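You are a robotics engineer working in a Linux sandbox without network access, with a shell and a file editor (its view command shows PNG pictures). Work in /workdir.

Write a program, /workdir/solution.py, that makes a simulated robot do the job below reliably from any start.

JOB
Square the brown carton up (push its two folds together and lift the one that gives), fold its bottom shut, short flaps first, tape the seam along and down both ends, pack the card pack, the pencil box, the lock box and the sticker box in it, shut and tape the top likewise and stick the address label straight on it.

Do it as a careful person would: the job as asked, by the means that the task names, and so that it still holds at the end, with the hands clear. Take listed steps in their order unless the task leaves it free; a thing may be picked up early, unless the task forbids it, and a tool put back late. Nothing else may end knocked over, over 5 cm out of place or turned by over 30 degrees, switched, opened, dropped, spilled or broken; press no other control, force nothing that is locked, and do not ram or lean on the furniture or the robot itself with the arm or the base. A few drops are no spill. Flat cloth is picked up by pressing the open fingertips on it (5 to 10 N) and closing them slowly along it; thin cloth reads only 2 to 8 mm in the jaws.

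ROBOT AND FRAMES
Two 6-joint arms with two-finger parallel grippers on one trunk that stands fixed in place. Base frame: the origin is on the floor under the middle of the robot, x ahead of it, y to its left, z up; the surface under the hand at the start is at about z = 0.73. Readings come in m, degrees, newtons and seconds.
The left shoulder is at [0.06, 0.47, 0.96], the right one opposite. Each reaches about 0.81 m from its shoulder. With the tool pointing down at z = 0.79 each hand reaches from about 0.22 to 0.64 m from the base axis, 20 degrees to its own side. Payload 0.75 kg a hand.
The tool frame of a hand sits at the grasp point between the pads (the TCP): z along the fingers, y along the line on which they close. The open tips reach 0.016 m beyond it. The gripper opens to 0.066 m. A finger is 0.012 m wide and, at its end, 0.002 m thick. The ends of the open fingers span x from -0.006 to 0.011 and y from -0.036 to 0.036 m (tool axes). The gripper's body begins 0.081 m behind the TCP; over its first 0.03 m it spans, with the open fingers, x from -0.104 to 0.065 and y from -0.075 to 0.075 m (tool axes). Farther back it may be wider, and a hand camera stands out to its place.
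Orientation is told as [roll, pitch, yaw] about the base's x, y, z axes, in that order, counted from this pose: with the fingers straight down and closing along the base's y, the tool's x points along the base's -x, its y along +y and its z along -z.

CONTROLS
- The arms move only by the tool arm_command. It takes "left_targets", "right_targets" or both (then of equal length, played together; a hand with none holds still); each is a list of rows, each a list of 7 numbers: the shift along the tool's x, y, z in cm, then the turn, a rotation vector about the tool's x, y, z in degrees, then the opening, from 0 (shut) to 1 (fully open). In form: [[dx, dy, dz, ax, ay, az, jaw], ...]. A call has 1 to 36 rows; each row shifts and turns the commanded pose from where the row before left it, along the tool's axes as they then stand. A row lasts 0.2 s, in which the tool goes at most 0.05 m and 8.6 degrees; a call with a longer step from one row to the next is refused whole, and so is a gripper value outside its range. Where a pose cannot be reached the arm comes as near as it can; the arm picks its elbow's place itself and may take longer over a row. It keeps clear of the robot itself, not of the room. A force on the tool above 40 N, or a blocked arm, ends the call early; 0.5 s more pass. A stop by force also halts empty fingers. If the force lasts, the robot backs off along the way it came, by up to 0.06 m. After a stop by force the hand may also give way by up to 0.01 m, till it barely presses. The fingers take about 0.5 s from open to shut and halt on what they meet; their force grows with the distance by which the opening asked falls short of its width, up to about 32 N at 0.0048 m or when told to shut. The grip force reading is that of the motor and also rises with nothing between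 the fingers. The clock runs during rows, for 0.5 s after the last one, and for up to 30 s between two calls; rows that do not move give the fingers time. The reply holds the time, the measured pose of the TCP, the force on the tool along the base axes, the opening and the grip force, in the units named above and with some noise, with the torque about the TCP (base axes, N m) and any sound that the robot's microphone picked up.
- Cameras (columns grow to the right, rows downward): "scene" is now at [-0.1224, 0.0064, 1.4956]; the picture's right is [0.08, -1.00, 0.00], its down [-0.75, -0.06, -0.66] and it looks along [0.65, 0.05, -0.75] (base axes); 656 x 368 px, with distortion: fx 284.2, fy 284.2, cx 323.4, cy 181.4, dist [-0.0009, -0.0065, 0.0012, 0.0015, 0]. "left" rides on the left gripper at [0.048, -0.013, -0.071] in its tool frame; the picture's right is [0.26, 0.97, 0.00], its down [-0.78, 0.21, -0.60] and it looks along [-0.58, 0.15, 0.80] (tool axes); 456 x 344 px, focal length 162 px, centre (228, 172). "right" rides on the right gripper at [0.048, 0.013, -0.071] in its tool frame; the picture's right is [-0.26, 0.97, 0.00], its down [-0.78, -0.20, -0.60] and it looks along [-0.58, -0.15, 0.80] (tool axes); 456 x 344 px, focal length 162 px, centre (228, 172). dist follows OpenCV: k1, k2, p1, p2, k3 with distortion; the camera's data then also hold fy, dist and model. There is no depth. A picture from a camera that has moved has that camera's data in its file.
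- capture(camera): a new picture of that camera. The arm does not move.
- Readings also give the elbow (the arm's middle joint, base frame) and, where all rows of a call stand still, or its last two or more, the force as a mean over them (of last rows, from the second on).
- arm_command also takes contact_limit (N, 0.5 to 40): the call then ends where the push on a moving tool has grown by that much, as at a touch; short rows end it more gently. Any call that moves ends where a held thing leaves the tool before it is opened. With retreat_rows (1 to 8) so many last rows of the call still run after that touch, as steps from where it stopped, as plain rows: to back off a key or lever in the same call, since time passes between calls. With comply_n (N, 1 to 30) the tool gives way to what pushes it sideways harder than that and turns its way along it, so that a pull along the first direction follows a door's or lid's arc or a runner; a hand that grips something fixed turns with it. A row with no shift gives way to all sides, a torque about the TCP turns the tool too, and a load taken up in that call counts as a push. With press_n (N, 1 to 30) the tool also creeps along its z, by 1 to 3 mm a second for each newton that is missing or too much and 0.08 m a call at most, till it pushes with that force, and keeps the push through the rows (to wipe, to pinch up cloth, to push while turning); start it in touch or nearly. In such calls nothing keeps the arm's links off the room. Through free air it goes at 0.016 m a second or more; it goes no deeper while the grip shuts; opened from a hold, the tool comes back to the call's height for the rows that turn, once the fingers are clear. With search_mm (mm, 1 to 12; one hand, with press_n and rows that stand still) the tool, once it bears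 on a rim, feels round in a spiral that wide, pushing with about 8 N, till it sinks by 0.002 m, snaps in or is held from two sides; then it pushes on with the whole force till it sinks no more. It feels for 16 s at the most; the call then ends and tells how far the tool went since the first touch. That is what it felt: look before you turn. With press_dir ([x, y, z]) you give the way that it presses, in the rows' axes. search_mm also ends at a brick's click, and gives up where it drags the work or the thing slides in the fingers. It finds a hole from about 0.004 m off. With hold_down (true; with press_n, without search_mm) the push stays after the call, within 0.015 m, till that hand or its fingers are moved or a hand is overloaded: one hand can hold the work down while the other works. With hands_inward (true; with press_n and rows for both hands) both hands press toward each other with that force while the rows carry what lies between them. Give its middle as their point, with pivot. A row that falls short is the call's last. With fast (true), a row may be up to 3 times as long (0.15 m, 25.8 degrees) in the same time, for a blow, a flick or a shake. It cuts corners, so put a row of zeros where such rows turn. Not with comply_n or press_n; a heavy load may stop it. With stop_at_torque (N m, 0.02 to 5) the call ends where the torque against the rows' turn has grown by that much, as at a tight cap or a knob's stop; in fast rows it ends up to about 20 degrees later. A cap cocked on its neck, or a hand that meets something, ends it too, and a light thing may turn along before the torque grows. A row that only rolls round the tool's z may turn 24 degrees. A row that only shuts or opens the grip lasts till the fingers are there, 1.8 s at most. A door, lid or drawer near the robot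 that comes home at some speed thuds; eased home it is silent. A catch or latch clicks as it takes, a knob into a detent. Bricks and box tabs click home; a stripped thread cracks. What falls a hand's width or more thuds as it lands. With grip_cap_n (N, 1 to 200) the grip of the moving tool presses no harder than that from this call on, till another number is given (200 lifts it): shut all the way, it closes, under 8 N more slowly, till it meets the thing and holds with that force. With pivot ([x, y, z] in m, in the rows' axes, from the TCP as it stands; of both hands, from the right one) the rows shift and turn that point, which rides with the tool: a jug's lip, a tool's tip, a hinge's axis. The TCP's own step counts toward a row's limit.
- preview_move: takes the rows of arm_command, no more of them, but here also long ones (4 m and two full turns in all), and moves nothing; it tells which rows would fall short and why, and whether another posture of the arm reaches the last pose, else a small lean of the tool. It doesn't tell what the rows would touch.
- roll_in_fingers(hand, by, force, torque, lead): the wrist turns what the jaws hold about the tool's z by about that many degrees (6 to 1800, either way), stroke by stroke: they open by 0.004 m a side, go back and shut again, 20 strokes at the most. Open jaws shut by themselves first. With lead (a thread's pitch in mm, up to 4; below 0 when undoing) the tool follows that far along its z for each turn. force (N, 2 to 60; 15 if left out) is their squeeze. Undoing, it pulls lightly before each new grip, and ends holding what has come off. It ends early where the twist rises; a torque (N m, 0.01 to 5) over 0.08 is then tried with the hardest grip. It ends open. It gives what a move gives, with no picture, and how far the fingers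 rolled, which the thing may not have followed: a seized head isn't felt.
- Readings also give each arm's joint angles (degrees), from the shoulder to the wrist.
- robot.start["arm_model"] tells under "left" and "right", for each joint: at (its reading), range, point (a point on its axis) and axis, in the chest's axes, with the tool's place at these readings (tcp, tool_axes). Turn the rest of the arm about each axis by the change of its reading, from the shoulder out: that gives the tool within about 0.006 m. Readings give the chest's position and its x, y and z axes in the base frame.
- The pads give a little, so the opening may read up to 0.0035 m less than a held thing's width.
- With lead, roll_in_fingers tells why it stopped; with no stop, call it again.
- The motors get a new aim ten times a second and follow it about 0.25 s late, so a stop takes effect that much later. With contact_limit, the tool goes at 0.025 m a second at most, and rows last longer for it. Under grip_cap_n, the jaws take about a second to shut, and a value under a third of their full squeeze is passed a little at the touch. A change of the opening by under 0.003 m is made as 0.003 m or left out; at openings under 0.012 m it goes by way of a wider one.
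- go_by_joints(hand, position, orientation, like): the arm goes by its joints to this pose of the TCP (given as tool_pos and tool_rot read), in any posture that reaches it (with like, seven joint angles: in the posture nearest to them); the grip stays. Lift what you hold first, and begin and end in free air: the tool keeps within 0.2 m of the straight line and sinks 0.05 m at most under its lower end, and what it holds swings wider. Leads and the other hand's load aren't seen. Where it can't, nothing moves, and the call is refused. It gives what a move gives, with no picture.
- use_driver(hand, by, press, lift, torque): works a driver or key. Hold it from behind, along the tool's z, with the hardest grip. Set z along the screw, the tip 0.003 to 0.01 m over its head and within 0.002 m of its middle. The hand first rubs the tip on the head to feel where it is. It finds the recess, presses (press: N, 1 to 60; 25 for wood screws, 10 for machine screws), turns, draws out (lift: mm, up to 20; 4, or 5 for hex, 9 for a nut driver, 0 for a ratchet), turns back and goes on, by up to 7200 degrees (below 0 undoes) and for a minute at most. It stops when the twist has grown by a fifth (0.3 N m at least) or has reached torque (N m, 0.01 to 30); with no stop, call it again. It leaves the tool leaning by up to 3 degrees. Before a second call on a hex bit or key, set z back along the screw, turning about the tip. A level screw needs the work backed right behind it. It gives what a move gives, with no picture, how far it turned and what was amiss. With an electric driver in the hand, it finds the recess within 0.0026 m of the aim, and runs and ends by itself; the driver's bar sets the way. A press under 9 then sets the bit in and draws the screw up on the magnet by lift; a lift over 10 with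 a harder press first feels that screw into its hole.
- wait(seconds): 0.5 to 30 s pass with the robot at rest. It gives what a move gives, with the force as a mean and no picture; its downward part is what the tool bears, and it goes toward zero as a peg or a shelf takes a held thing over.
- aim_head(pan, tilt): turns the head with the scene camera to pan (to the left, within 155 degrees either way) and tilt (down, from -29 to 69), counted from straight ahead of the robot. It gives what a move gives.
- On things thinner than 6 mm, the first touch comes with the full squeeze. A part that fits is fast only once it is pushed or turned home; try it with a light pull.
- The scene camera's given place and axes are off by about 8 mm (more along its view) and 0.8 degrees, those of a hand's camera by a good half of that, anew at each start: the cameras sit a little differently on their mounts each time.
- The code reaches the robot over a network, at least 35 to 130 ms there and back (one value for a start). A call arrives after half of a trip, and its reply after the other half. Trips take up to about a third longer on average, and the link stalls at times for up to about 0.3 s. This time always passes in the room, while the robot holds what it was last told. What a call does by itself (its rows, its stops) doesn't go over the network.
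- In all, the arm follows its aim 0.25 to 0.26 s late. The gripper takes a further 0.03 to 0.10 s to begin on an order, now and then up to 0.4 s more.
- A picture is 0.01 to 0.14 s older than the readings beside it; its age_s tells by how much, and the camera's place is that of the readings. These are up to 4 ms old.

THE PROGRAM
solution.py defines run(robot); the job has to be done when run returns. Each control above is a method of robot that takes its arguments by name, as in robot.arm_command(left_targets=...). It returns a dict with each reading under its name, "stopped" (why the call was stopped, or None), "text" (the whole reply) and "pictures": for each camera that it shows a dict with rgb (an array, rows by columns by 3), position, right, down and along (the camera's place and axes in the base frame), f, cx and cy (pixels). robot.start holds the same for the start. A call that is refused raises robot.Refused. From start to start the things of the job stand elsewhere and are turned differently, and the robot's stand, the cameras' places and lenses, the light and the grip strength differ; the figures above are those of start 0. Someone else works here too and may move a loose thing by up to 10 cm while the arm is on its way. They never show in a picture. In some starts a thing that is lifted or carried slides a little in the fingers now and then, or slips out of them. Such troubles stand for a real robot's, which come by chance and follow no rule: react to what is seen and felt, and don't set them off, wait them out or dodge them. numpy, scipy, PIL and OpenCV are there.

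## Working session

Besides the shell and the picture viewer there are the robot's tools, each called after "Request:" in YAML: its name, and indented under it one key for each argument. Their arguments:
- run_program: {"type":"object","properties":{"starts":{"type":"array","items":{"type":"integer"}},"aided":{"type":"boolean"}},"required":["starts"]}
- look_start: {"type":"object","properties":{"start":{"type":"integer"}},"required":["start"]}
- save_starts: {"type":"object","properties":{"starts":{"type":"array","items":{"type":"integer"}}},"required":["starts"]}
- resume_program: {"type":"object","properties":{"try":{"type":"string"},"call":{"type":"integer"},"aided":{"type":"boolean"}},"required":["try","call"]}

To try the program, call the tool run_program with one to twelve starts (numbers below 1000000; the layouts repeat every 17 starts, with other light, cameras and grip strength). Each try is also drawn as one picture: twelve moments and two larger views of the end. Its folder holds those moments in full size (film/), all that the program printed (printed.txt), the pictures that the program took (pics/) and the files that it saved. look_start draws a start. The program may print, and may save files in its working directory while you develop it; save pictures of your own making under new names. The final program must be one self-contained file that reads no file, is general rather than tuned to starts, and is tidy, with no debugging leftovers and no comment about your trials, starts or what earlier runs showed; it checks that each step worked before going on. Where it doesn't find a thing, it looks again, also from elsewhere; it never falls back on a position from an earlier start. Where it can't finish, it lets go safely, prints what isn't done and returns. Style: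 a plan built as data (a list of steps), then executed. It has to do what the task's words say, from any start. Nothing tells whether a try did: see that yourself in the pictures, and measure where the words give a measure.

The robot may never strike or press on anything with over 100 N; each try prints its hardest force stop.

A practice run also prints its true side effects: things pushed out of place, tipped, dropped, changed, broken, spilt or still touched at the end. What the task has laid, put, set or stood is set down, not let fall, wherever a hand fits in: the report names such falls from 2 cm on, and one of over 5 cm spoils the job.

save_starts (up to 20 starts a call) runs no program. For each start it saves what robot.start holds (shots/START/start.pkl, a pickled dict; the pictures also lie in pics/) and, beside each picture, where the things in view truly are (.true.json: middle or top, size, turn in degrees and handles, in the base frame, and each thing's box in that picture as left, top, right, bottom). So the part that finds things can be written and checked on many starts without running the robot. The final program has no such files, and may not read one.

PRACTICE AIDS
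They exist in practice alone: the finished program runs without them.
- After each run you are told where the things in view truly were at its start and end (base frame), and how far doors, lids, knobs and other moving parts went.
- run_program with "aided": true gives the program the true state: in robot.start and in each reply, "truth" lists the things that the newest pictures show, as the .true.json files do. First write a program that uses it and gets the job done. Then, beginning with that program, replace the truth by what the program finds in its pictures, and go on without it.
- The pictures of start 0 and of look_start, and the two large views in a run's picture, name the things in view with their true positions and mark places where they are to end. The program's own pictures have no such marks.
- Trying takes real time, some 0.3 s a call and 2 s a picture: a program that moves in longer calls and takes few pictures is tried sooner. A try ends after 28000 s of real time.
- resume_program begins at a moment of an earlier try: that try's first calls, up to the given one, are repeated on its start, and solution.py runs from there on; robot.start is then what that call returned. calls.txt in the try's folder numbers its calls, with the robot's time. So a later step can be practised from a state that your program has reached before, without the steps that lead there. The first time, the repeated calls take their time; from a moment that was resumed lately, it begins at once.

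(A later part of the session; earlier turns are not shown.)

Request:
run_program:
  starts: [133,134,135,136,137,138,139,140,141,142,143,146]

```text
start 133: the program ran to its end; ended at 863 s after 498 calls; force stops 0; side effects: none; picture: runs/147_start133/film.png
truly, at the start (base frame, m): card pack middle [0.382, 0.125, 0.742], turned -87.0 degrees; brown carton inside top [0.447, -0.075, 0.808], turned -90.0 degrees; pencil box middle [0.55, 0.074, 0.739], turned -6.0 degrees; lock box middle [0.482, 0.229, 0.746], turned 33.0 degrees; sticker box middle [0.477, 0.318, 0.744], turned -27.0 degrees; address label middle [0.63, 0.16, 0.806], turned -90.0 degrees; brown carton left bottom flap middle [0.407, -0.045, 0.738], turned to 0.0 degrees (shut 90.0, open 0.0); brown carton front bottom flap middle [0.403, -0.075, 0.732], turned to 0.0 degrees (shut 90.0, open 0.0); brown carton back bottom flap middle [0.403, -0.225, 0.741], turned to 0.0 degrees (shut 90.0, open 0.0); brown carton left wall middle [0.487, -0.045, 0.738], turned to 2.0 degrees (shut 90.0, open 0.0); brown carton back wall middle [0.487, -0.225, 0.741], turned to 178.0 degrees (shut 90.0, open 0.0); brown carton left top flap middle [0.567, -0.045, 0.738], turned to 0.0 degrees (shut 90.0, open 0.0); brown carton front top flap middle [0.571, -0.075, 0.732], turned to 0.0 degrees (shut 90.0, open 0.0); brown carton back top flap middle [0.571, -0.225, 0.741], turned to 0.0 degrees (shut 90.0, open 0.0)
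truly, at the end (base frame, m): brown carton middle [0.438, -0.029, 0.777], turned -38.0 degrees; address label middle [0.414, -0.068, 0.825], turned -130.0 degrees; brown carton back top flap middle [0.372, -0.123, 0.823], turned to 90.2 degrees (shut 90.0, open 0.0); brown carton back wall middle [0.348, -0.154, 0.777], turned to 92.5 degrees (shut 90.0, open 0.0); brown carton right top flap middle [0.446, -0.134, 0.819], turned to 90.0 degrees (shut 90.0, open 0.0); red tape gun middle [0.505, -0.475, 0.759], turned 11.0 degrees; brown carton right wall middle [0.477, -0.157, 0.777], turned to 87.5 degrees (shut 90.0, open 0.0); brown carton front top flap middle [0.414, -0.059, 0.823], turned to 90.3 degrees (shut 90.0, open 0.0); brown carton left top flap middle [0.34, -0.048, 0.819], turned to 90.0 degrees (shut 90.0, open 0.0); brown carton left wall middle [0.308, -0.025, 0.777], turned to 87.5 degrees (shut 90.0, open 0.0)
truly, parts that move: brown carton left bottom flap turns from 90 (shut) to 0 (open) degrees: 0 at the start, -2.8 to 111.9 on the way, 89.7 at the end; brown carton front bottom flap turns from 90 (shut) to 0 (open) degrees: 0 at the start, -11.8 to 90.3 on the way, 90 at the end; brown carton back bottom flap turns from 90 (shut) to 0 (open) degrees: 0 at the start, -10.8 to 90.3 on the way, 90 at the end; brown carton left wall turns from 90 (shut) to 0 (open) degrees: 2 at the start, 2 to 135 on the way, 87.5 at the end; brown carton back wall turns from 90 (shut) to 0 (open) degrees: 178 at the start, 45 to 178 on the way, 92.5 at the end; brown carton left top flap turns from 90 (shut) to 0 (open) degrees: 0 at the start, -0.5 to 109 on the way, 90 at the end; brown carton front top flap turns from 90 (shut) to 0 (open) degrees: 0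 at the start, -58 to 90.3 on the way, 90.3 at the end; brown carton back top flap turns from 90 (shut) to 0 (open) degrees: 0 at the start, -56.6 to 90.2 on the way, 90.2 at the end
The job is done.

start 134: the program ran to its end; ended at 974 s after 535 calls; force stops 0; side effects: none; picture: runs/147_start134/film.png
truly, at the start (base frame, m): card pack middle [0.281, -0.081, 0.742], turned -132.0 degrees; brown carton inside top [0.404, -0.254, 0.808], turned -99.0 degrees; pencil box middle [0.401, 0.05, 0.739], turned -128.0 degrees; lock box middle [0.466, -0.069, 0.746], turned -179.0 degrees; sticker box middle [0.407, 0.171, 0.744], turned 117.0 degrees; address label middle [0.53, 0.01, 0.806], turned -90.0 degrees; brown carton left bottom flap middle [0.369, -0.218, 0.738], turned to 0.0 degrees (shut 90.0, open 0.0); brown carton front bottom flap middle [0.36, -0.247, 0.732], turned to 0.0 degrees (shut 90.0, open 0.0); brown carton left wall middle [0.448, -0.23, 0.738], turned to 2.0 degrees (shut 90.0, open 0.0); brown carton back bottom flap middle [0.336, -0.395, 0.741], turned to 0.0 degrees (shut 90.0, open 0.0); brown carton back wall middle [0.419, -0.408, 0.741], turned to 178.0 degrees (shut 90.0, open 0.0); brown carton left top flap middle [0.526, -0.243, 0.738], turned to 0.0 degrees (shut 90.0, open 0.0); brown carton front top flap middle [0.525, -0.273, 0.732], turned to 0.0 degrees (shut 90.0, open 0.0); brown carton back top flap middle [0.501, -0.421, 0.741], turned to 0.0 degrees (shut 90.0, open 0.0); label feeder middle [0.583, 0.01, 0.767], turned -90.0 degrees; red tape gun middle [0.406, -0.626, 0.759], turned 10.0 degrees
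truly, at the end (base frame, m): brown carton middle [0.405, -0.042, 0.777], turned -34.0 degrees; address label middle [0.387, -0.078, 0.825], turned -125.0 degrees; brown carton back top flap middle [0.345, -0.141, 0.823], turned to 90.2 degrees (shut 90.0, open 0.0); brown carton right top flap middle [0.42, -0.148, 0.819], turned to 90.0 degrees (shut 90.0, open 0.0); brown carton back wall middle [0.324, -0.173, 0.777], turned to 92.6 degrees (shut 90.0, open 0.0); brown carton right wall middle [0.452, -0.168, 0.777], turned to 87.4 degrees (shut 90.0, open 0.0); brown carton front top flap middle [0.383, -0.074, 0.823], turned to 90.3 degrees (shut 90.0, open 0.0); brown carton left top flap middle [0.308, -0.067, 0.819], turned to 90.0 degrees (shut 90.0, open 0.0); red tape gun middle [0.405, -0.621, 0.759], turned 12.0 degrees; brown carton left wall middle [0.276, -0.047, 0.777], turned to 87.4 degrees (shut 90.0, open 0.0); carton leaflet middle [0.756, -0.34, 0.863], turned -90.0 degrees
truly, parts that move: brown carton left bottom flap turns from 90 (shut) to 0 (open) degrees: 0 at the start, -2.3 to 110.5 on the way, 89.7 at the end; brown carton front bottom flap turns from 90 (shut) to 0 (open) degrees: 0 at the start, -12.3 to 90.3 on the way, 90 at the end; brown carton left wall turns from 90 (shut) to 0 (open) degrees: 2 at the start, 2 to 135 on the way, 87.4 at the end; brown carton back bottom flap turns from 90 (shut) to 0 (open) degrees: 0 at the start, -10.5 to 90.3 on the way, 90 at the end; brown carton back wall turns from 90 (shut) to 0 (open) degrees: 178 at the start, 45 to 178 on the way, 92.6 at the end; brown carton left top flap turns from 90 (shut) to 0 (open) degrees: 0 at the start, -2.4 to 109.5 on the way, 90 at the end; brown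 carton front top flap turns from 90 (shut) to 0 (open) degrees: 0 at the start, -61 to 90.3 on the way, 90.3 at the end; brown carton back top flap turns from 90 (shut) to 0 (open) degrees: 0 at the start, -54.3 to 90.3 on the way, 90.2 at the end
The job is done.

start 135: the program ran to its end; ended at 841 s after 479 calls; force stops 0; side effects: none; picture: runs/147_start135/film.png
truly, at the start (base frame, m): card pack middle [0.267, 0.075, 0.742], turned -86.0 degrees; brown carton inside top [0.376, -0.096, 0.808], turned -102.0 degrees; pencil box middle [0.305, 0.257, 0.739], turned 88.0 degrees; lock box middle [0.425, 0.158, 0.746], turned 114.0 degrees; sticker box middle [0.503, 0.262, 0.744], turned -9.0 degrees; address label middle [0.546, 0.105, 0.806], turned -104.0 degrees; brown carton front bottom flap middle [0.333, -0.087, 0.732], turned to 0.0 degrees (shut 90.0, open 0.0); brown carton left bottom flap middle [0.342, -0.059, 0.738], turned to 0.0 degrees (shut 90.0, open 0.0); brown carton back bottom flap middle [0.303, -0.234, 0.741], turned to 0.0 degrees (shut 90.0, open 0.0); brown carton left wall middle [0.421, -0.075, 0.738], turned to 2.0 degrees (shut 90.0, open 0.0); brown carton back wall middle [0.385, -0.251, 0.741], turned to 178.0 degrees (shut 90.0, open 0.0); brown carton left top flap middle [0.499, -0.091, 0.738], turned to 0.0 degrees (shut 90.0, open 0.0); brown carton front top flap middle [0.497, -0.121, 0.732], turned to 0.0 degrees (shut 90.0, open 0.0); brown carton back top flap middle [0.467, -0.268, 0.741], turned to 0.0 degrees (shut 90.0, open 0.0); label feeder middle [0.598, 0.093, 0.767], turned -104.0 degrees
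truly, at the end (base frame, m): brown carton middle [0.41, -0.051, 0.777], turned -44.0 degrees; address label middle [0.38, -0.082, 0.825], turned -135.0 degrees; brown carton right top flap middle [0.407, -0.157, 0.819], turned to 90.0 degrees (shut 90.0, open 0.0); brown carton back top flap middle [0.334, -0.138, 0.823], turned to 90.2 degrees (shut 90.0, open 0.0); brown carton back wall middle [0.308, -0.165, 0.777], turned to 92.6 degrees (shut 90.0, open 0.0); brown carton right wall middle [0.435, -0.183, 0.777], turned to 87.4 degrees (shut 90.0, open 0.0); red tape gun middle [0.454, -0.532, 0.759], turned -12.0 degrees; brown carton front top flap middle [0.384, -0.078, 0.823], turned to 90.3 degrees (shut 90.0, open 0.0); brown carton left top flap middle [0.311, -0.059, 0.819], turned to 90.0 degrees (shut 90.0, open 0.0); brown carton left wall middle [0.282, -0.033, 0.777], turned to 87.4 degrees (shut 90.0, open 0.0); label feeder middle [0.598, 0.093, 0.767], turned -104.0 degrees
truly, parts that move: brown carton front bottom flap turns from 90 (shut) to 0 (open) degrees: 0 at the start, -11.7 to 90.3 on the way, 90 at the end; brown carton left bottom flap turns from 90 (shut) to 0 (open) degrees: 0 at the start, -3.9 to 108.5 on the way, 89.7 at the end; brown carton back bottom flap turns from 90 (shut) to 0 (open) degrees: 0 at the start, -12.4 to 90.3 on the way, 90 at the end; brown carton left wall turns from 90 (shut) to 0 (open) degrees: 2 at the start, 2 to 135 on the way, 87.4 at the end; brown carton back wall turns from 90 (shut) to 0 (open) degrees: 178 at the start, 45 to 178 on the way, 92.6 at the end; brown carton left top flap turns from 90 (shut) to 0 (open) degrees: 0 at the start, -3.5 to 106.5 on the way, 90 at the end; brown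 carton front top flap turns from 90 (shut) to 0 (open) degrees: 0 at the start, -66.4 to 90.4 on the way, 90.3 at the end; brown carton back top flap turns from 90 (shut) to 0 (open) degrees: 0 at the start, -57.2 to 90.3 on the way, 90.2 at the end
The job is done.

start 136: the program ran to its end; ended at 877 s after 465 calls; force stops 0; side effects: none; picture: runs/147_start136/film.png
truly, at the start (base frame, m): brown carton middle [0.436, -0.027, 0.732], turned -134.0 degrees; card pack middle [0.397, 0.423, 0.742], turned -14.0 degrees; brown carton inside top [0.407, 0.0, 0.808], turned -134.0 degrees; pencil box middle [0.278, 0.277, 0.739], turned 106.0 degrees; lock box middle [0.389, 0.323, 0.746], turned -43.0 degrees; sticker box middle [0.323, 0.151, 0.744], turned -155.0 degrees; address label middle [0.429, 0.184, 0.806], turned -79.0 degrees; label feeder middle [0.481, 0.194, 0.767], turned -79.0 degrees; brown carton back bottom flap middle [0.272, -0.078, 0.741], turned to 0.0 degrees (shut 90.0, open 0.0); brown carton front bottom flap middle [0.375, 0.031, 0.732], turned to 0.0 degrees (shut 90.0, open 0.0); brown carton back wall middle [0.333, -0.136, 0.741], turned to 178.0 degrees (shut 90.0, open 0.0); brown carton left bottom flap middle [0.399, 0.05, 0.738], turned to 0.0 degrees (shut 90.0, open 0.0); brown carton left wall middle [0.457, -0.005, 0.738], turned to 2.0 degrees (shut 90.0, open 0.0); brown carton back top flap middle [0.393, -0.193, 0.741], turned to 0.0 degrees (shut 90.0, open 0.0); brown carton front top flap middle [0.497, -0.085, 0.732], turned to 0.0 degrees (shut 90.0, open 0.0); brown carton left top flap middle [0.515, -0.06, 0.738], turned to 0.0 degrees (shut 90.0, open 0.0)
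truly, at the end (base frame, m): brown carton middle [0.406, -0.006, 0.777], turned -33.0 degrees; address label middle [0.4, -0.044, 0.826], turned -122.0 degrees; red tape gun middle [0.43, -0.464, 0.759], turned 5.0 degrees; brown carton back top flap middle [0.349, -0.106, 0.823], turned to 90.1 degrees (shut 90.0, open 0.0); brown carton back wall middle [0.329, -0.139, 0.777], turned to 92.6 degrees (shut 90.0, open 0.0); label feeder middle [0.481, 0.194, 0.767], turned -79.0 degrees; brown carton right top flap middle [0.424, -0.11, 0.819], turned to 90.0 degrees (shut 90.0, open 0.0); brown carton right wall middle [0.457, -0.13, 0.777], turned to 87.4 degrees (shut 90.0, open 0.0); brown carton front top flap middle [0.385, -0.038, 0.823], turned to 90.3 degrees (shut 90.0, open 0.0); brown carton left top flap middle [0.31, -0.034, 0.819], turned to 90.0 degrees (shut 90.0, open 0.0); brown carton left wall middle [0.277, -0.015, 0.777], turned to 87.4 degrees (shut 90.0, open 0.0)
truly, parts that move: brown carton back bottom flap turns from 90 (shut) to 0 (open) degrees: 0 at the start, -12.6 to 90.3 on the way, 90 at the end; brown carton front bottom flap turns from 90 (shut) to 0 (open) degrees: 0 at the start, -12.2 to 90.3 on the way, 90 at the end; brown carton back wall turns from 90 (shut) to 0 (open) degrees: 178 at the start, 45 to 178 on the way, 92.6 at the end; brown carton left bottom flap turns from 90 (shut) to 0 (open) degrees: 0 at the start, -1.4 to 113.4 on the way, 89.7 at the end; brown carton left wall turns from 90 (shut) to 0 (open) degrees: 2 at the start, 2 to 135 on the way, 87.4 at the end; brown carton back top flap turns from 90 (shut) to 0 (open) degrees: 0 at the start, -55.3 to 90.3 on the way, 90.1 at the end; brown carton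 front top flap turns from 90 (shut) to 0 (open) degrees: 0 at the start, -63.9 to 90.4 on the way, 90.3 at the end; brown carton left top flap turns from 90 (shut) to 0 (open) degrees: 0 at the start, -2.7 to 112 on the way, 90 at the end
The job is done.

start 137: the program ran to its end; ended at 931 s after 517 calls; force stops 0; side effects: none; picture: runs/147_start137/film.png
truly, at the start (base frame, m): brown carton middle [0.489, -0.182, 0.732], turned -76.0 degrees; card pack middle [0.416, 0.091, 0.742], turned 20.0 degrees; brown carton inside top [0.45, -0.192, 0.808], turned -76.0 degrees; pencil box middle [0.362, 0.19, 0.739], turned -179.0 degrees; lock box middle [0.307, 0.102, 0.746], turned -22.0 degrees; sticker box middle [0.537, 0.092, 0.744], turned 92.0 degrees; address label middle [0.607, 0.06, 0.806], turned -75.0 degrees; brown carton left bottom flap middle [0.404, -0.172, 0.738], turned to 0.0 degrees (shut 90.0, open 0.0); brown carton front bottom flap middle [0.407, -0.202, 0.732], turned to 0.0 degrees (shut 90.0, open 0.0); brown carton left wall middle [0.482, -0.153, 0.738], turned to 2.0 degrees (shut 90.0, open 0.0); brown carton back bottom flap middle [0.442, -0.348, 0.741], turned to 0.0 degrees (shut 90.0, open 0.0); brown carton back wall middle [0.524, -0.328, 0.741], turned to 178.0 degrees (shut 90.0, open 0.0); brown carton left top flap middle [0.559, -0.134, 0.738], turned to 0.0 degrees (shut 90.0, open 0.0); brown carton front top flap middle [0.57, -0.163, 0.732], turned to 0.0 degrees (shut 90.0, open 0.0); brown carton back top flap middle [0.605, -0.309, 0.741], turned to 0.0 degrees (shut 90.0, open 0.0); label feeder middle [0.659, 0.073, 0.767], turned -75.0 degrees
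truly, at the end (base frame, m): brown carton middle [0.412, -0.024, 0.777], turned -31.0 degrees; address label middle [0.392, -0.059, 0.825], turned -116.0 degrees; brown carton back top flap middle [0.359, -0.127, 0.823], turned to 90.3 degrees (shut 90.0, open 0.0); brown carton back wall middle [0.339, -0.159, 0.777], turned to 92.6 degrees (shut 90.0, open 0.0); brown carton right top flap middle [0.434, -0.128, 0.819], turned to 90.0 degrees (shut 90.0, open 0.0); brown carton right wall middle [0.467, -0.147, 0.777], turned to 87.4 degrees (shut 90.0, open 0.0); brown carton front top flap middle [0.392, -0.057, 0.823], turned to 90.3 degrees (shut 90.0, open 0.0); brown carton left top flap middle [0.317, -0.055, 0.819], turned to 90.0 degrees (shut 90.0, open 0.0); red tape gun middle [0.473, -0.608, 0.759], turned -6.0 degrees; brown carton left wall middle [0.284, -0.037, 0.777], turned to 87.4 degrees (shut 90.0, open 0.0)
truly, parts that move: brown carton left bottom flap turns from 90 (shut) to 0 (open) degrees: 0 at the start, -3.1 to 111.9 on the way, 89.7 at the end; brown carton front bottom flap turns from 90 (shut) to 0 (open) degrees: 0 at the start, -13.2 to 90.3 on the way, 90 at the end; brown carton left wall turns from 90 (shut) to 0 (open) degrees: 2 at the start, 2 to 135 on the way, 87.4 at the end; brown carton back bottom flap turns from 90 (shut) to 0 (open) degrees: 0 at the start, -13.9 to 90.3 on the way, 90 at the end; brown carton back wall turns from 90 (shut) to 0 (open) degrees: 178 at the start, 45 to 178 on the way, 92.6 at the end; brown carton left top flap turns from 90 (shut) to 0 (open) degrees: 0 at the start, -0.5 to 111.2 on the way, 90 at the end; brown carton front top flap turns from 90 (shut) to 0 (open) degrees: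 0 at the start, -58.2 to 90.3 on the way, 90.3 at the end; brown carton back top flap turns from 90 (shut) to 0 (open) degrees: 0 at the start, -55.4 to 90.3 on the way, 90.3 at the end
Trouble in the step 'pack the card pack': what the left hand carried has slipped out of its fingers
The job is done.

start 138: the program ran to its end; ended at 905 s after 489 calls; force stops 0; side effects: none; picture: runs/147_start138/film.png
truly, at the start (base frame, m): brown carton middle [0.331, -0.217, 0.732], turned -84.0 degrees; card pack middle [0.332, 0.184, 0.742], turned 138.0 degrees; brown carton inside top [0.292, -0.221, 0.808], turned -84.0 degrees; pencil box middle [0.416, 0.005, 0.739], turned -109.0 degrees; lock box middle [0.464, 0.171, 0.746], turned -12.0 degrees; sticker box middle [0.318, 0.034, 0.744], turned 61.0 degrees; address label middle [0.545, 0.053, 0.806], turned -96.0 degrees; brown carton left wall middle [0.328, -0.187, 0.738], turned to 2.0 degrees (shut 90.0, open 0.0); brown carton back wall middle [0.347, -0.366, 0.741], turned to 178.0 degrees (shut 90.0, open 0.0); brown carton left top flap middle [0.407, -0.179, 0.738], turned to 0.0 degrees (shut 90.0, open 0.0); brown carton front top flap middle [0.414, -0.208, 0.732], turned to 0.0 degrees (shut 90.0, open 0.0); brown carton back top flap middle [0.43, -0.357, 0.741], turned to 0.0 degrees (shut 90.0, open 0.0); brown carton left bottom flap middle [0.248, -0.195, 0.738], turned to 0.0 degrees (shut 90.0, open 0.0); brown carton front bottom flap middle [0.248, -0.226, 0.732], turned to 0.0 degrees (shut 90.0, open 0.0); brown carton back bottom flap middle [0.263, -0.375, 0.741], turned to 0.0 degrees (shut 90.0, open 0.0); label feeder middle [0.598, 0.047, 0.767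], turned -96.0 degrees
truly, at the end (base frame, m): brown carton middle [0.441, -0.048, 0.777], turned -40.0 degrees; address label middle [0.416, -0.079, 0.826], turned -129.0 degrees; brown carton back top flap middle [0.372, -0.141, 0.823], turned to 90.3 degrees (shut 90.0, open 0.0); brown carton back wall middle [0.347, -0.17, 0.777], turned to 92.6 degrees (shut 90.0, open 0.0); brown carton right top flap middle [0.446, -0.155, 0.819], turned to 90.0 degrees (shut 90.0, open 0.0); red tape gun middle [0.407, -0.561, 0.759], turned 37.0 degrees; brown carton right wall middle [0.476, -0.178, 0.777], turned to 87.4 degrees (shut 90.0, open 0.0); brown carton front top flap middle [0.416, -0.077, 0.823], turned to 90.3 degrees (shut 90.0, open 0.0); brown carton left top flap middle [0.342, -0.064, 0.819], turned to 90.0 degrees (shut 90.0, open 0.0); brown carton left wall middle [0.312, -0.04, 0.777], turned to 87.4 degrees (shut 90.0, open 0.0); carton leaflet middle [0.73, -0.377, 0.863], turned -95.0 degrees
truly, parts that move: brown carton left wall turns from 90 (shut) to 0 (open) degrees: 2 at the start, 2 to 135 on the way, 87.4 at the end; brown carton back wall turns from 90 (shut) to 0 (open) degrees: 178 at the start, 45 to 178 on the way, 92.6 at the end; brown carton left top flap turns from 90 (shut) to 0 (open) degrees: 0 at the start, -1.8 to 112 on the way, 90 at the end; brown carton front top flap turns from 90 (shut) to 0 (open) degrees: 0 at the start, -58.8 to 90.3 on the way, 90.3 at the end; brown carton back top flap turns from 90 (shut) to 0 (open) degrees: 0 at the start, -55.2 to 90.3 on the way, 90.3 at the end; brown carton left bottom flap turns from 90 (shut) to 0 (open) degrees: 0 at the start, -1.8 to 110.9 on the way,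 89.7 at the end; brown carton front bottom flap turns from 90 (shut) to 0 (open) degrees: 0 at the start, -12.3 to 90.3 on the way, 90 at the end; brown carton back bottom flap turns from 90 (shut) to 0 (open) degrees: 0 at the start, -10.9 to 90.3 on the way, 90 at the end
The job is done.

start 139: the program ran to its end; ended at 992 s after 546 calls; force stops 0; side effects: none; picture: runs/147_start139/film.png
truly, at the start (base frame, m): brown carton middle [0.359, -0.141, 0.732], turned -107.0 degrees; card pack middle [0.226, 0.067, 0.742], turned 90.0 degrees; brown carton inside top [0.322, -0.129, 0.808], turned -107.0 degrees; pencil box middle [0.23, 0.187, 0.739], turned -130.0 degrees; lock box middle [0.367, 0.175, 0.746], turned -114.0 degrees; sticker box middle [0.324, 0.07, 0.744], turned -90.0 degrees; address label middle [0.509, 0.091, 0.806], turned -72.0 degrees; label feeder middle [0.56, 0.107, 0.767], turned -72.0 degrees; brown carton back wall middle [0.315, -0.284, 0.741], turned to 178.0 degrees (shut 90.0, open 0.0); brown carton back top flap middle [0.395, -0.309, 0.741], turned to 0.0 degrees (shut 90.0, open 0.0); brown carton left wall middle [0.368, -0.112, 0.738], turned to 2.0 degrees (shut 90.0, open 0.0); brown carton back bottom flap middle [0.235, -0.259, 0.741], turned to 0.0 degrees (shut 90.0, open 0.0); brown carton front top flap middle [0.439, -0.166, 0.732], turned to 0.0 degrees (shut 90.0, open 0.0); brown carton left top flap middle [0.445, -0.136, 0.738], turned to 0.0 degrees (shut 90.0, open 0.0); brown carton front bottom flap middle [0.279, -0.116, 0.732], turned to 0.0 degrees (shut 90.0, open 0.0); brown carton left bottom flap middle [0.292, -0.088, 0.738], turned to 0.0 degrees (shut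 90.0, open 0.0)
truly, at the end (base frame, m): brown carton middle [0.409, -0.05, 0.777], turned -45.0 degrees; address label middle [0.384, -0.082, 0.826], turned -134.0 degrees; brown carton right top flap middle [0.403, -0.156, 0.819], turned to 90.0 degrees (shut 90.0, open 0.0); brown carton back top flap middle [0.331, -0.136, 0.823], turned to 90.3 degrees (shut 90.0, open 0.0); brown carton right wall middle [0.431, -0.182, 0.777], turned to 87.4 degrees (shut 90.0, open 0.0); brown carton back wall middle [0.304, -0.162, 0.777], turned to 92.6 degrees (shut 90.0, open 0.0); brown carton front top flap middle [0.382, -0.077, 0.823], turned to 90.3 degrees (shut 90.0, open 0.0); brown carton left top flap middle [0.309, -0.056, 0.819], turned to 90.0 degrees (shut 90.0, open 0.0); red tape gun middle [0.456, -0.596, 0.759], turned -5.0 degrees; label feeder middle [0.56, 0.107, 0.767], turned -72.0 degrees; brown carton left wall middle [0.281, -0.03, 0.777], turned to 87.4 degrees (shut 90.0, open 0.0); carton leaflet middle [0.696, -0.272, 0.863], turned -94.0 degrees
truly, parts that move: brown carton back wall turns from 90 (shut) to 0 (open) degrees: 178 at the start, 45 to 178 on the way, 92.6 at the end; brown carton back top flap turns from 90 (shut) to 0 (open) degrees: 0 at the start, -58.6 to 90.3 on the way, 90.3 at the end; brown carton left wall turns from 90 (shut) to 0 (open) degrees: 2 at the start, 2 to 135 on the way, 87.4 at the end; brown carton back bottom flap turns from 90 (shut) to 0 (open) degrees: 0 at the start, -12.7 to 90.3 on the way, 90 at the end; brown carton front top flap turns from 90 (shut) to 0 (open) degrees: 0 at the start, -52.1 to 90.3 on the way, 90.3 at the end; brown carton left top flap turns from 90 (shut) to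 0 (open) degrees: 0 at the start, -1.1 to 112 on the way, 90 at the end; brown carton front bottom flap turns from 90 (shut) to 0 (open) degrees: 0 at the start, -12.9 to 90.3 on the way, 90 at the end; brown carton left bottom flap turns from 90 (shut) to 0 (open) degrees: 0 at the start, -1.7 to 111.9 on the way, 89.7 at the end
Trouble in the step 'square the carton up': the fingers have slipped off the folds
The job is done.

start 140: the program ran to its end; ended at 883 s after 484 calls; force stops 0; side effects: none; picture: runs/147_start140/film.png
truly, at the start (base frame, m): brown carton middle [0.387, -0.125, 0.732], turned -90.0 degrees; card pack middle [0.268, 0.144, 0.742], turned -98.0 degrees; brown carton inside top [0.347, -0.125, 0.808], turned -90.0 degrees; pencil box middle [0.395, 0.068, 0.739], turned -7.0 degrees; lock box middle [0.321, 0.248, 0.746], turned 62.0 degrees; sticker box middle [0.466, 0.265, 0.744], turned -93.0 degrees; address label middle [0.53, 0.11, 0.806], turned -90.0 degrees; label feeder middle [0.583, 0.11, 0.767], turned -90.0 degrees; brown carton left bottom flap middle [0.307, -0.095, 0.738], turned to 0.0 degrees (shut 90.0, open 0.0); brown carton front bottom flap middle [0.303, -0.125, 0.732], turned to 0.0 degrees (shut 90.0, open 0.0); brown carton left wall middle [0.387, -0.095, 0.738], turned to 2.0 degrees (shut 90.0, open 0.0); brown carton back bottom flap middle [0.303, -0.275, 0.741], turned to 0.0 degrees (shut 90.0, open 0.0); brown carton back wall middle [0.387, -0.275, 0.741], turned to 178.0 degrees (shut 90.0, open 0.0); brown carton left top flap middle [0.467, -0.095, 0.738], turned to 0.0 degrees (shut 90.0, open 0.0); brown carton front top flap middle [0.471, -0.125, 0.732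], turned to 0.0 degrees (shut 90.0, open 0.0); brown carton back top flap middle [0.471, -0.275, 0.741], turned to 0.0 degrees (shut 90.0, open 0.0)
truly, at the end (base frame, m): brown carton middle [0.394, -0.043, 0.777], turned -35.0 degrees; address label middle [0.371, -0.081, 0.825], turned -125.0 degrees; brown carton back top flap middle [0.333, -0.141, 0.823], turned to 90.2 degrees (shut 90.0, open 0.0); brown carton right top flap middle [0.408, -0.148, 0.819], turned to 90.0 degrees (shut 90.0, open 0.0); brown carton back wall middle [0.311, -0.172, 0.777], turned to 92.5 degrees (shut 90.0, open 0.0); red tape gun middle [0.413, -0.522, 0.759], turned 10.0 degrees; brown carton right wall middle [0.44, -0.169, 0.777], turned to 87.5 degrees (shut 90.0, open 0.0); brown carton front top flap middle [0.372, -0.074, 0.823], turned to 90.3 degrees (shut 90.0, open 0.0); brown carton left top flap middle [0.297, -0.067, 0.819], turned to 90.0 degrees (shut 90.0, open 0.0); brown carton left wall middle [0.265, -0.046, 0.777], turned to 87.5 degrees (shut 90.0, open 0.0); label feeder middle [0.583, 0.11, 0.767], turned -90.0 degrees
truly, parts that move: brown carton left bottom flap turns from 90 (shut) to 0 (open) degrees: 0 at the start, -2.4 to 111 on the way, 89.7 at the end; brown carton front bottom flap turns from 90 (shut) to 0 (open) degrees: 0 at the start, -13.3 to 90.3 on the way, 90 at the end; brown carton left wall turns from 90 (shut) to 0 (open) degrees: 2 at the start, 2 to 135 on the way, 87.5 at the end; brown carton back bottom flap turns from 90 (shut) to 0 (open) degrees: 0 at the start, -12.5 to 90.3 on the way, 90 at the end; brown carton back wall turns from 90 (shut) to 0 (open) degrees: 178 at the start, 45 to 178 on the way,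 92.5 at the end; brown carton left top flap turns from 90 (shut) to 0 (open) degrees: 0 at the start, -1.5 to 111.9 on the way, 90 at the end; brown carton front top flap turns from 90 (shut) to 0 (open) degrees: 0 at the start, -61.4 to 90.3 on the way, 90.3 at the end; brown carton back top flap turns from 90 (shut) to 0 (open) degrees: 0 at the start, -57.1 to 90.3 on the way, 90.2 at the end
The job is done.

start 141: the program ran to its end; ended at 1049 s after 605 calls; force stops 0; side effects: none; picture: runs/147_start141/film.png
truly, at the start (base frame, m): brown carton middle [0.437, -0.175, 0.732], turned -90.0 degrees; card pack middle [0.358, 0.052, 0.742], turned -109.0 degrees; brown carton inside top [0.397, -0.175, 0.808], turned -90.0 degrees; pencil box middle [0.478, 0.019, 0.739], turned 134.0 degrees; lock box middle [0.33, 0.179, 0.746], turned 126.0 degrees; sticker box middle [0.502, 0.18, 0.744], turned 69.0 degrees; address label middle [0.58, 0.06, 0.806], turned -90.0 degrees; brown carton left bottom flap middle [0.357, -0.145, 0.738], turned to 0.0 degrees (shut 90.0, open 0.0); brown carton front bottom flap middle [0.353, -0.175, 0.732], turned to 0.0 degrees (shut 90.0, open 0.0); brown carton left wall middle [0.437, -0.145, 0.738], turned to 2.0 degrees (shut 90.0, open 0.0); brown carton back bottom flap middle [0.353, -0.325, 0.741], turned to 0.0 degrees (shut 90.0, open 0.0); brown carton left top flap middle [0.517, -0.145, 0.738], turned to 0.0 degrees (shut 90.0, open 0.0); brown carton back wall middle [0.437, -0.325, 0.741], turned to 178.0 degrees (shut 90.0, open 0.0); brown carton front top flap middle [0.521, -0.175, 0.732], turned to 0.0 degrees (shut 90.0, open 0.0); label feeder middle [0.633, 0.06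, 0.767], turned -90.0 degrees; brown carton back top flap middle [0.521, -0.325, 0.741], turned to 0.0 degrees (shut 90.0, open 0.0)
truly, at the end (base frame, m): brown carton middle [0.413, -0.051, 0.777], turned -37.0 degrees; card pack middle [0.319, -0.087, 0.749], turned 143.0 degrees; brown carton inside top [0.367, -0.112, 0.738], turned -37.0 degrees; pencil box middle [0.405, -0.147, 0.746], turned 143.0 degrees; lock box middle [0.395, -0.141, 0.771], turned 144.0 degrees; sticker box middle [0.325, -0.096, 0.775], turned -36.0 degrees; address label middle [0.58, 0.06, 0.806], turned -90.0 degrees; brown carton back top flap middle [0.349, -0.147, 0.823], turned to 90.0 degrees (shut 90.0, open 0.0); brown carton right top flap middle [0.423, -0.157, 0.819], turned to 89.7 degrees (shut 90.0, open 0.0); brown carton back wall middle [0.326, -0.177, 0.777], turned to 92.6 degrees (shut 90.0, open 0.0); brown carton right wall middle [0.455, -0.178, 0.777], turned to 87.4 degrees (shut 90.0, open 0.0); brown carton front top flap middle [0.39, -0.081, 0.823], turned to 90.0 degrees (shut 90.0, open 0.0); brown carton left top flap middle [0.315, -0.072, 0.819], turned to 89.7 degrees (shut 90.0, open 0.0); brown carton back bottom flap middle [0.349, -0.147, 0.732], turned to 90.0 degrees (shut 90.0, open 0.0); brown carton right bottom flap middle [0.423, -0.157, 0.735], turned to 89.7 degrees (shut 90.0, open 0.0); red tape gun middle [0.465, -0.579, 0.759], turned 11.0 degrees
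truly, parts that move: brown carton left bottom flap turns from 90 (shut) to 0 (open) degrees: 0 at the start, -3.6 to 111.2 on the way, 89.7 at the end; brown carton front bottom flap turns from 90 (shut) to 0 (open) degrees: 0 at the start, -13.3 to 90.2 on the way, 90 at the end; brown carton left wall turns from 90 (shut) to 0 (open) degrees: 2 at the start, 2 to 135 on the way, 87.4 at the end; brown carton back bottom flap turns from 90 (shut) to 0 (open) degrees: 0 at the start, -13.2 to 90.3 on the way, 90 at the end; brown carton left top flap turns from 90 (shut) to 0 (open) degrees: 0 at the start, -4.7 to 111.2 on the way, 89.7 at the end; brown carton back wall turns from 90 (shut) to 0 (open) degrees: 178 at the start, 45 to 178 on the way, 92.6 at the end; brown carton front top flap turns from 90 (shut) to 0 (open) degrees: 0 at the start, -53.5 to 90.3 on the way, 90 at the end; brown carton back top flap turns from 90 (shut) to 0 (open) degrees: 0 at the start, -54.8 to 90.3 on the way, 90 at the end
Trouble in the step 'tape the bottom': the carton has given way under the roller
Trouble in the step 'tape the bottom': the carton has given way under the roller
Trouble in the step 'tape the top': the carton has given way under the roller
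Trouble in the step 'tape the top': the carton has given way under the roller
Trouble in the step 'tape the top': the carton has given way under the roller
Trouble in the step 'tape the top': the carton has given way under the roller
Trouble in the step 'tape the top': the carton has given way under the roller
Not done: tape the top; put the gun away; check the top's strip; take the label; stick the label on; rub the label down

start 142: the program ran to its end; ended at 898 s after 489 calls; force stops 0; side effects: none; picture: runs/147_start142/film.png
truly, at the start (base frame, m): card pack middle [0.413, 0.239, 0.742], turned 15.0 degrees; brown carton inside top [0.474, -0.181, 0.808], turned -103.0 degrees; pencil box middle [0.509, 0.035, 0.739], turned -113.0 degrees; lock box middle [0.508, 0.134, 0.746], turned 0.0 degrees; sticker box middle [0.314, 0.01, 0.744], turned -122.0 degrees; address label middle [0.601, 0.111, 0.806], turned -60.0 degrees; brown carton back wall middle [0.478, -0.336, 0.741], turned to 178.0 degrees (shut 90.0, open 0.0); brown carton back bottom flap middle [0.396, -0.316, 0.741], turned to 0.0 degrees (shut 90.0, open 0.0); brown carton back top flap middle [0.56, -0.355, 0.741], turned to 0.0 degrees (shut 90.0, open 0.0); brown carton front bottom flap middle [0.431, -0.17, 0.732], turned to 0.0 degrees (shut 90.0, open 0.0); brown carton left wall middle [0.519, -0.16, 0.738], turned to 2.0 degrees (shut 90.0, open 0.0); brown carton front top flap middle [0.594, -0.209, 0.732], turned to 0.0 degrees (shut 90.0, open 0.0); brown carton left bottom flap middle [0.442, -0.142, 0.738], turned to 0.0 degrees (shut 90.0, open 0.0); brown carton left top flap middle [0.597, -0.179, 0.738], turned to 0.0 degrees (shut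 90.0, open 0.0); carton leaflet middle [0.744, -0.262, 0.863], turned -97.0 degrees; red tape gun middle [0.48, -0.61, 0.759], turned 11.0 degrees
truly, at the end (base frame, m): brown carton middle [0.404, -0.029, 0.777], turned -34.0 degrees; address label middle [0.382, -0.065, 0.825], turned -120.0 degrees; brown carton back top flap middle [0.345, -0.129, 0.823], turned to 90.2 degrees (shut 90.0, open 0.0); brown carton right top flap middle [0.42, -0.134, 0.819], turned to 90.0 degrees (shut 90.0, open 0.0); brown carton back wall middle [0.324, -0.16, 0.777], turned to 92.6 degrees (shut 90.0, open 0.0); brown carton right wall middle [0.453, -0.154, 0.777], turned to 87.4 degrees (shut 90.0, open 0.0); brown carton front top flap middle [0.383, -0.061, 0.823], turned to 90.3 degrees (shut 90.0, open 0.0); brown carton left top flap middle [0.308, -0.055, 0.819], turned to 90.0 degrees (shut 90.0, open 0.0); red tape gun middle [0.481, -0.607, 0.759], turned 12.0 degrees; brown carton left wall middle [0.275, -0.035, 0.777], turned to 87.4 degrees (shut 90.0, open 0.0); label feeder middle [0.647, 0.138, 0.767], turned -60.0 degrees; carton leaflet middle [0.744, -0.262, 0.863], turned -97.0 degrees
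truly, parts that move: brown carton back wall turns from 90 (shut) to 0 (open) degrees: 178 at the start, 45 to 178 on the way, 92.6 at the end; brown carton back bottom flap turns from 90 (shut) to 0 (open) degrees: 0 at the start, -12 to 90.3 on the way, 90 at the end; brown carton back top flap turns from 90 (shut) to 0 (open) degrees: 0 at the start, -58.1 to 90.2 on the way, 90.2 at the end; brown carton front bottom flap turns from 90 (shut) to 0 (open) degrees: 0 at the start, -12.4 to 90.3 on the way, 90 at the end; brown carton left wall turns from 90 (shut) to 0 (open) degrees: 2 at the start, 2 to 135 on the way, 87.4 at the end; brown carton front top flap turns from 90 (shut) to 0 (open) degrees: 0 at the start, -59.5 to 90.3 on the way, 90.3 at the end; brown carton left bottom flap turns from 90 (shut) to 0 (open) degrees: 0 at the start, -2.8 to 111.2 on the way, 89.7 at the end; brown carton left top flap turns from 90 (shut) to 0 (open) degrees: 0 at the start, -1.4 to 111.9 on the way, 90 at the end
The job is done.

start 143: the program ran to its end; ended at 926 s after 513 calls; force stops 0; side effects: none; picture: runs/147_start143/film.png
truly, at the start (base frame, m): card pack middle [0.388, -0.025, 0.742], turned -67.0 degrees; brown carton inside top [0.397, -0.225, 0.808], turned -90.0 degrees; pencil box middle [0.51, -0.033, 0.739], turned 86.0 degrees; lock box middle [0.345, 0.16, 0.746], turned -77.0 degrees; sticker box middle [0.44, 0.176, 0.744], turned -127.0 degrees; address label middle [0.58, 0.01, 0.806], turned -90.0 degrees; brown carton back wall middle [0.437, -0.375, 0.741], turned to 178.0 degrees (shut 90.0, open 0.0); brown carton back bottom flap middle [0.353, -0.375, 0.741], turned to 0.0 degrees (shut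 90.0, open 0.0); brown carton left wall middle [0.437, -0.195, 0.738], turned to 2.0 degrees (shut 90.0, open 0.0); brown carton front bottom flap middle [0.353, -0.225, 0.732], turned to 0.0 degrees (shut 90.0, open 0.0); brown carton left bottom flap middle [0.357, -0.195, 0.738], turned to 0.0 degrees (shut 90.0, open 0.0); brown carton back top flap middle [0.521, -0.375, 0.741], turned to 0.0 degrees (shut 90.0, open 0.0); brown carton front top flap middle [0.521, -0.225, 0.732], turned to 0.0 degrees (shut 90.0, open 0.0); brown carton left top flap middle [0.517, -0.195, 0.738], turned to 0.0 degrees (shut 90.0, open 0.0); label feeder middle [0.633, 0.01, 0.767], turned -90.0 degrees; red tape gun middle [0.456, -0.626, 0.759], turned 10.0 degrees
truly, at the end (base frame, m): brown carton middle [0.403, -0.04, 0.777], turned -35.0 degrees; address label middle [0.38, -0.08, 0.825], turned -126.0 degrees; brown carton back top flap middle [0.343, -0.139, 0.823], turned to 90.1 degrees (shut 90.0, open 0.0); brown carton right top flap middle [0.418, -0.145, 0.819], turned to 90.0 degrees (shut 90.0, open 0.0); brown carton back wall middle [0.321, -0.17, 0.777], turned to 92.6 degrees (shut 90.0, open 0.0); brown carton right wall middle [0.45, -0.166, 0.777], turned to 87.4 degrees (shut 90.0, open 0.0); brown carton front top flap middle [0.381, -0.071, 0.823], turned to 90.3 degrees (shut 90.0, open 0.0); brown carton left top flap middle [0.307, -0.065, 0.819], turned to 90.0 degrees (shut 90.0, open 0.0); red tape gun middle [0.456, -0.622, 0.759], turned 11.0 degrees; brown carton left wall middle [0.274, -0.044, 0.777], turned to 87.4 degrees (shut 90.0, open 0.0)
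truly, parts that move: brown carton back wall turns from 90 (shut) to 0 (open) degrees: 178 at the start, 45 to 178 on the way, 92.6 at the end; brown carton back bottom flap turns from 90 (shut) to 0 (open) degrees: 0 at the start, -13.3 to 90.3 on the way, 90 at the end; brown carton left wall turns from 90 (shut) to 0 (open) degrees: 2 at the start, 2 to 135 on the way, 87.4 at the end; brown carton front bottom flap turns from 90 (shut) to 0 (open) degrees: 0 at the start, -13.2 to 90.3 on the way, 90 at the end; brown carton left bottom flap turns from 90 (shut) to 0 (open) degrees: 0 at the start, -1.2 to 110.6 on the way, 89.7 at the end; brown carton back top flap turns from 90 (shut) to 0 (open) degrees: 0 at the start, -57 to 90.3 on the way, 90.1 at the end; brown carton front top flap turns from 90 (shut) to 0 (open) degrees: 0 at the start, -59.3 to 90.3 on the way, 90.3 at the end; brown carton left top flap turns from 90 (shut) to 0 (open) degrees: 0 at the start, -1.3 to 112.3 on the way, 90 at the end
The job is done.

start 146: the program ran to its end; ended at 878 s after 491 calls; force stops 0; side effects: none; picture: runs/147_start146/film.png
truly, at the start (base frame, m): brown carton middle [0.315, -0.118, 0.732], turned -70.0 degrees; card pack middle [0.396, 0.122, 0.742], turned 142.0 degrees; brown carton inside top [0.278, -0.132, 0.808], turned -70.0 degrees; pencil box middle [0.384, 0.336, 0.739], turned -3.0 degrees; lock box middle [0.345, 0.268, 0.746], turned 172.0 degrees; sticker box middle [0.587, 0.022, 0.744], turned 108.0 degrees; address label middle [0.533, 0.145, 0.806], turned -81.0 degrees; brown carton left wall middle [0.304, -0.09, 0.738], turned to 2.0 degrees (shut 90.0, open 0.0); brown carton left top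 flap middle [0.379, -0.063, 0.738], turned to 0.0 degrees (shut 90.0, open 0.0); brown carton front top flap middle [0.393, -0.09, 0.732], turned to 0.0 degrees (shut 90.0, open 0.0); brown carton left bottom flap middle [0.229, -0.118, 0.738], turned to 0.0 degrees (shut 90.0, open 0.0); brown carton front bottom flap middle [0.236, -0.147, 0.732], turned to 0.0 degrees (shut 90.0, open 0.0); brown carton back wall middle [0.366, -0.259, 0.741], turned to 178.0 degrees (shut 90.0, open 0.0); brown carton back top flap middle [0.445, -0.23, 0.741], turned to 0.0 degrees (shut 90.0, open 0.0); brown carton back bottom flap middle [0.288, -0.288, 0.741], turned to 0.0 degrees (shut 90.0, open 0.0); label feeder middle [0.585, 0.154, 0.767], turned -81.0 degrees
truly, at the end (base frame, m): brown carton middle [0.404, -0.028, 0.777], turned -40.0 degrees; address label middle [0.378, -0.064, 0.825], turned -131.0 degrees; brown carton right top flap middle [0.408, -0.135, 0.819], turned to 90.0 degrees (shut 90.0, open 0.0); brown carton back top flap middle [0.334, -0.121, 0.823], turned to 90.3 degrees (shut 90.0, open 0.0); red tape gun middle [0.427, -0.506, 0.759], turned 3.0 degrees; brown carton back wall middle [0.31, -0.15, 0.777], turned to 92.6 degrees (shut 90.0, open 0.0); brown carton right wall middle [0.438, -0.158, 0.777], turned to 87.4 degrees (shut 90.0, open 0.0); brown carton front top flap middle [0.379, -0.058, 0.823], turned to 90.3 degrees (shut 90.0, open 0.0); brown carton left top flap middle [0.306, -0.043, 0.819], turned to 90.0 degrees (shut 90.0, open 0.0); label feeder middle [0.585, 0.154, 0.767], turned -81.0 degrees; brown carton left wall middle [0.275, -0.02, 0.777], turned to 87.4 degrees (shut 90.0, open 0.0); carton leaflet middle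 [0.748, -0.261, 0.863], turned -95.0 degrees
truly, parts that move: brown carton left wall turns from 90 (shut) to 0 (open) degrees: 2 at the start, 2 to 135 on the way, 87.4 at the end; brown carton left top flap turns from 90 (shut) to 0 (open) degrees: 0 at the start, -1.7 to 109.1 on the way, 90 at the end; brown carton front top flap turns from 90 (shut) to 0 (open) degrees: 0 at the start, -59.4 to 90.4 on the way, 90.3 at the end; brown carton left bottom flap turns from 90 (shut) to 0 (open) degrees: 0 at the start, -1.9 to 108.4 on the way, 89.7 at the end; brown carton front bottom flap turns from 90 (shut) to 0 (open) degrees: 0 at the start, -13 to 90.3 on the way, 90 at the end; brown carton back wall turns from 90 (shut) to 0 (open) degrees: 178 at the start, 45 to 178 on the way, 92.6 at the end; brown carton back top flap turns from 90 (shut) to 0 (open) degrees: 0 at the start, -56.9 to 90.3 on the way, 90.3 at the end; brown carton back bottom flap turns from 90 (shut) to 0 (open) degrees: 0 at the start, -12.3 to 90.3 on the way, 90 at the end
The job is done.
```

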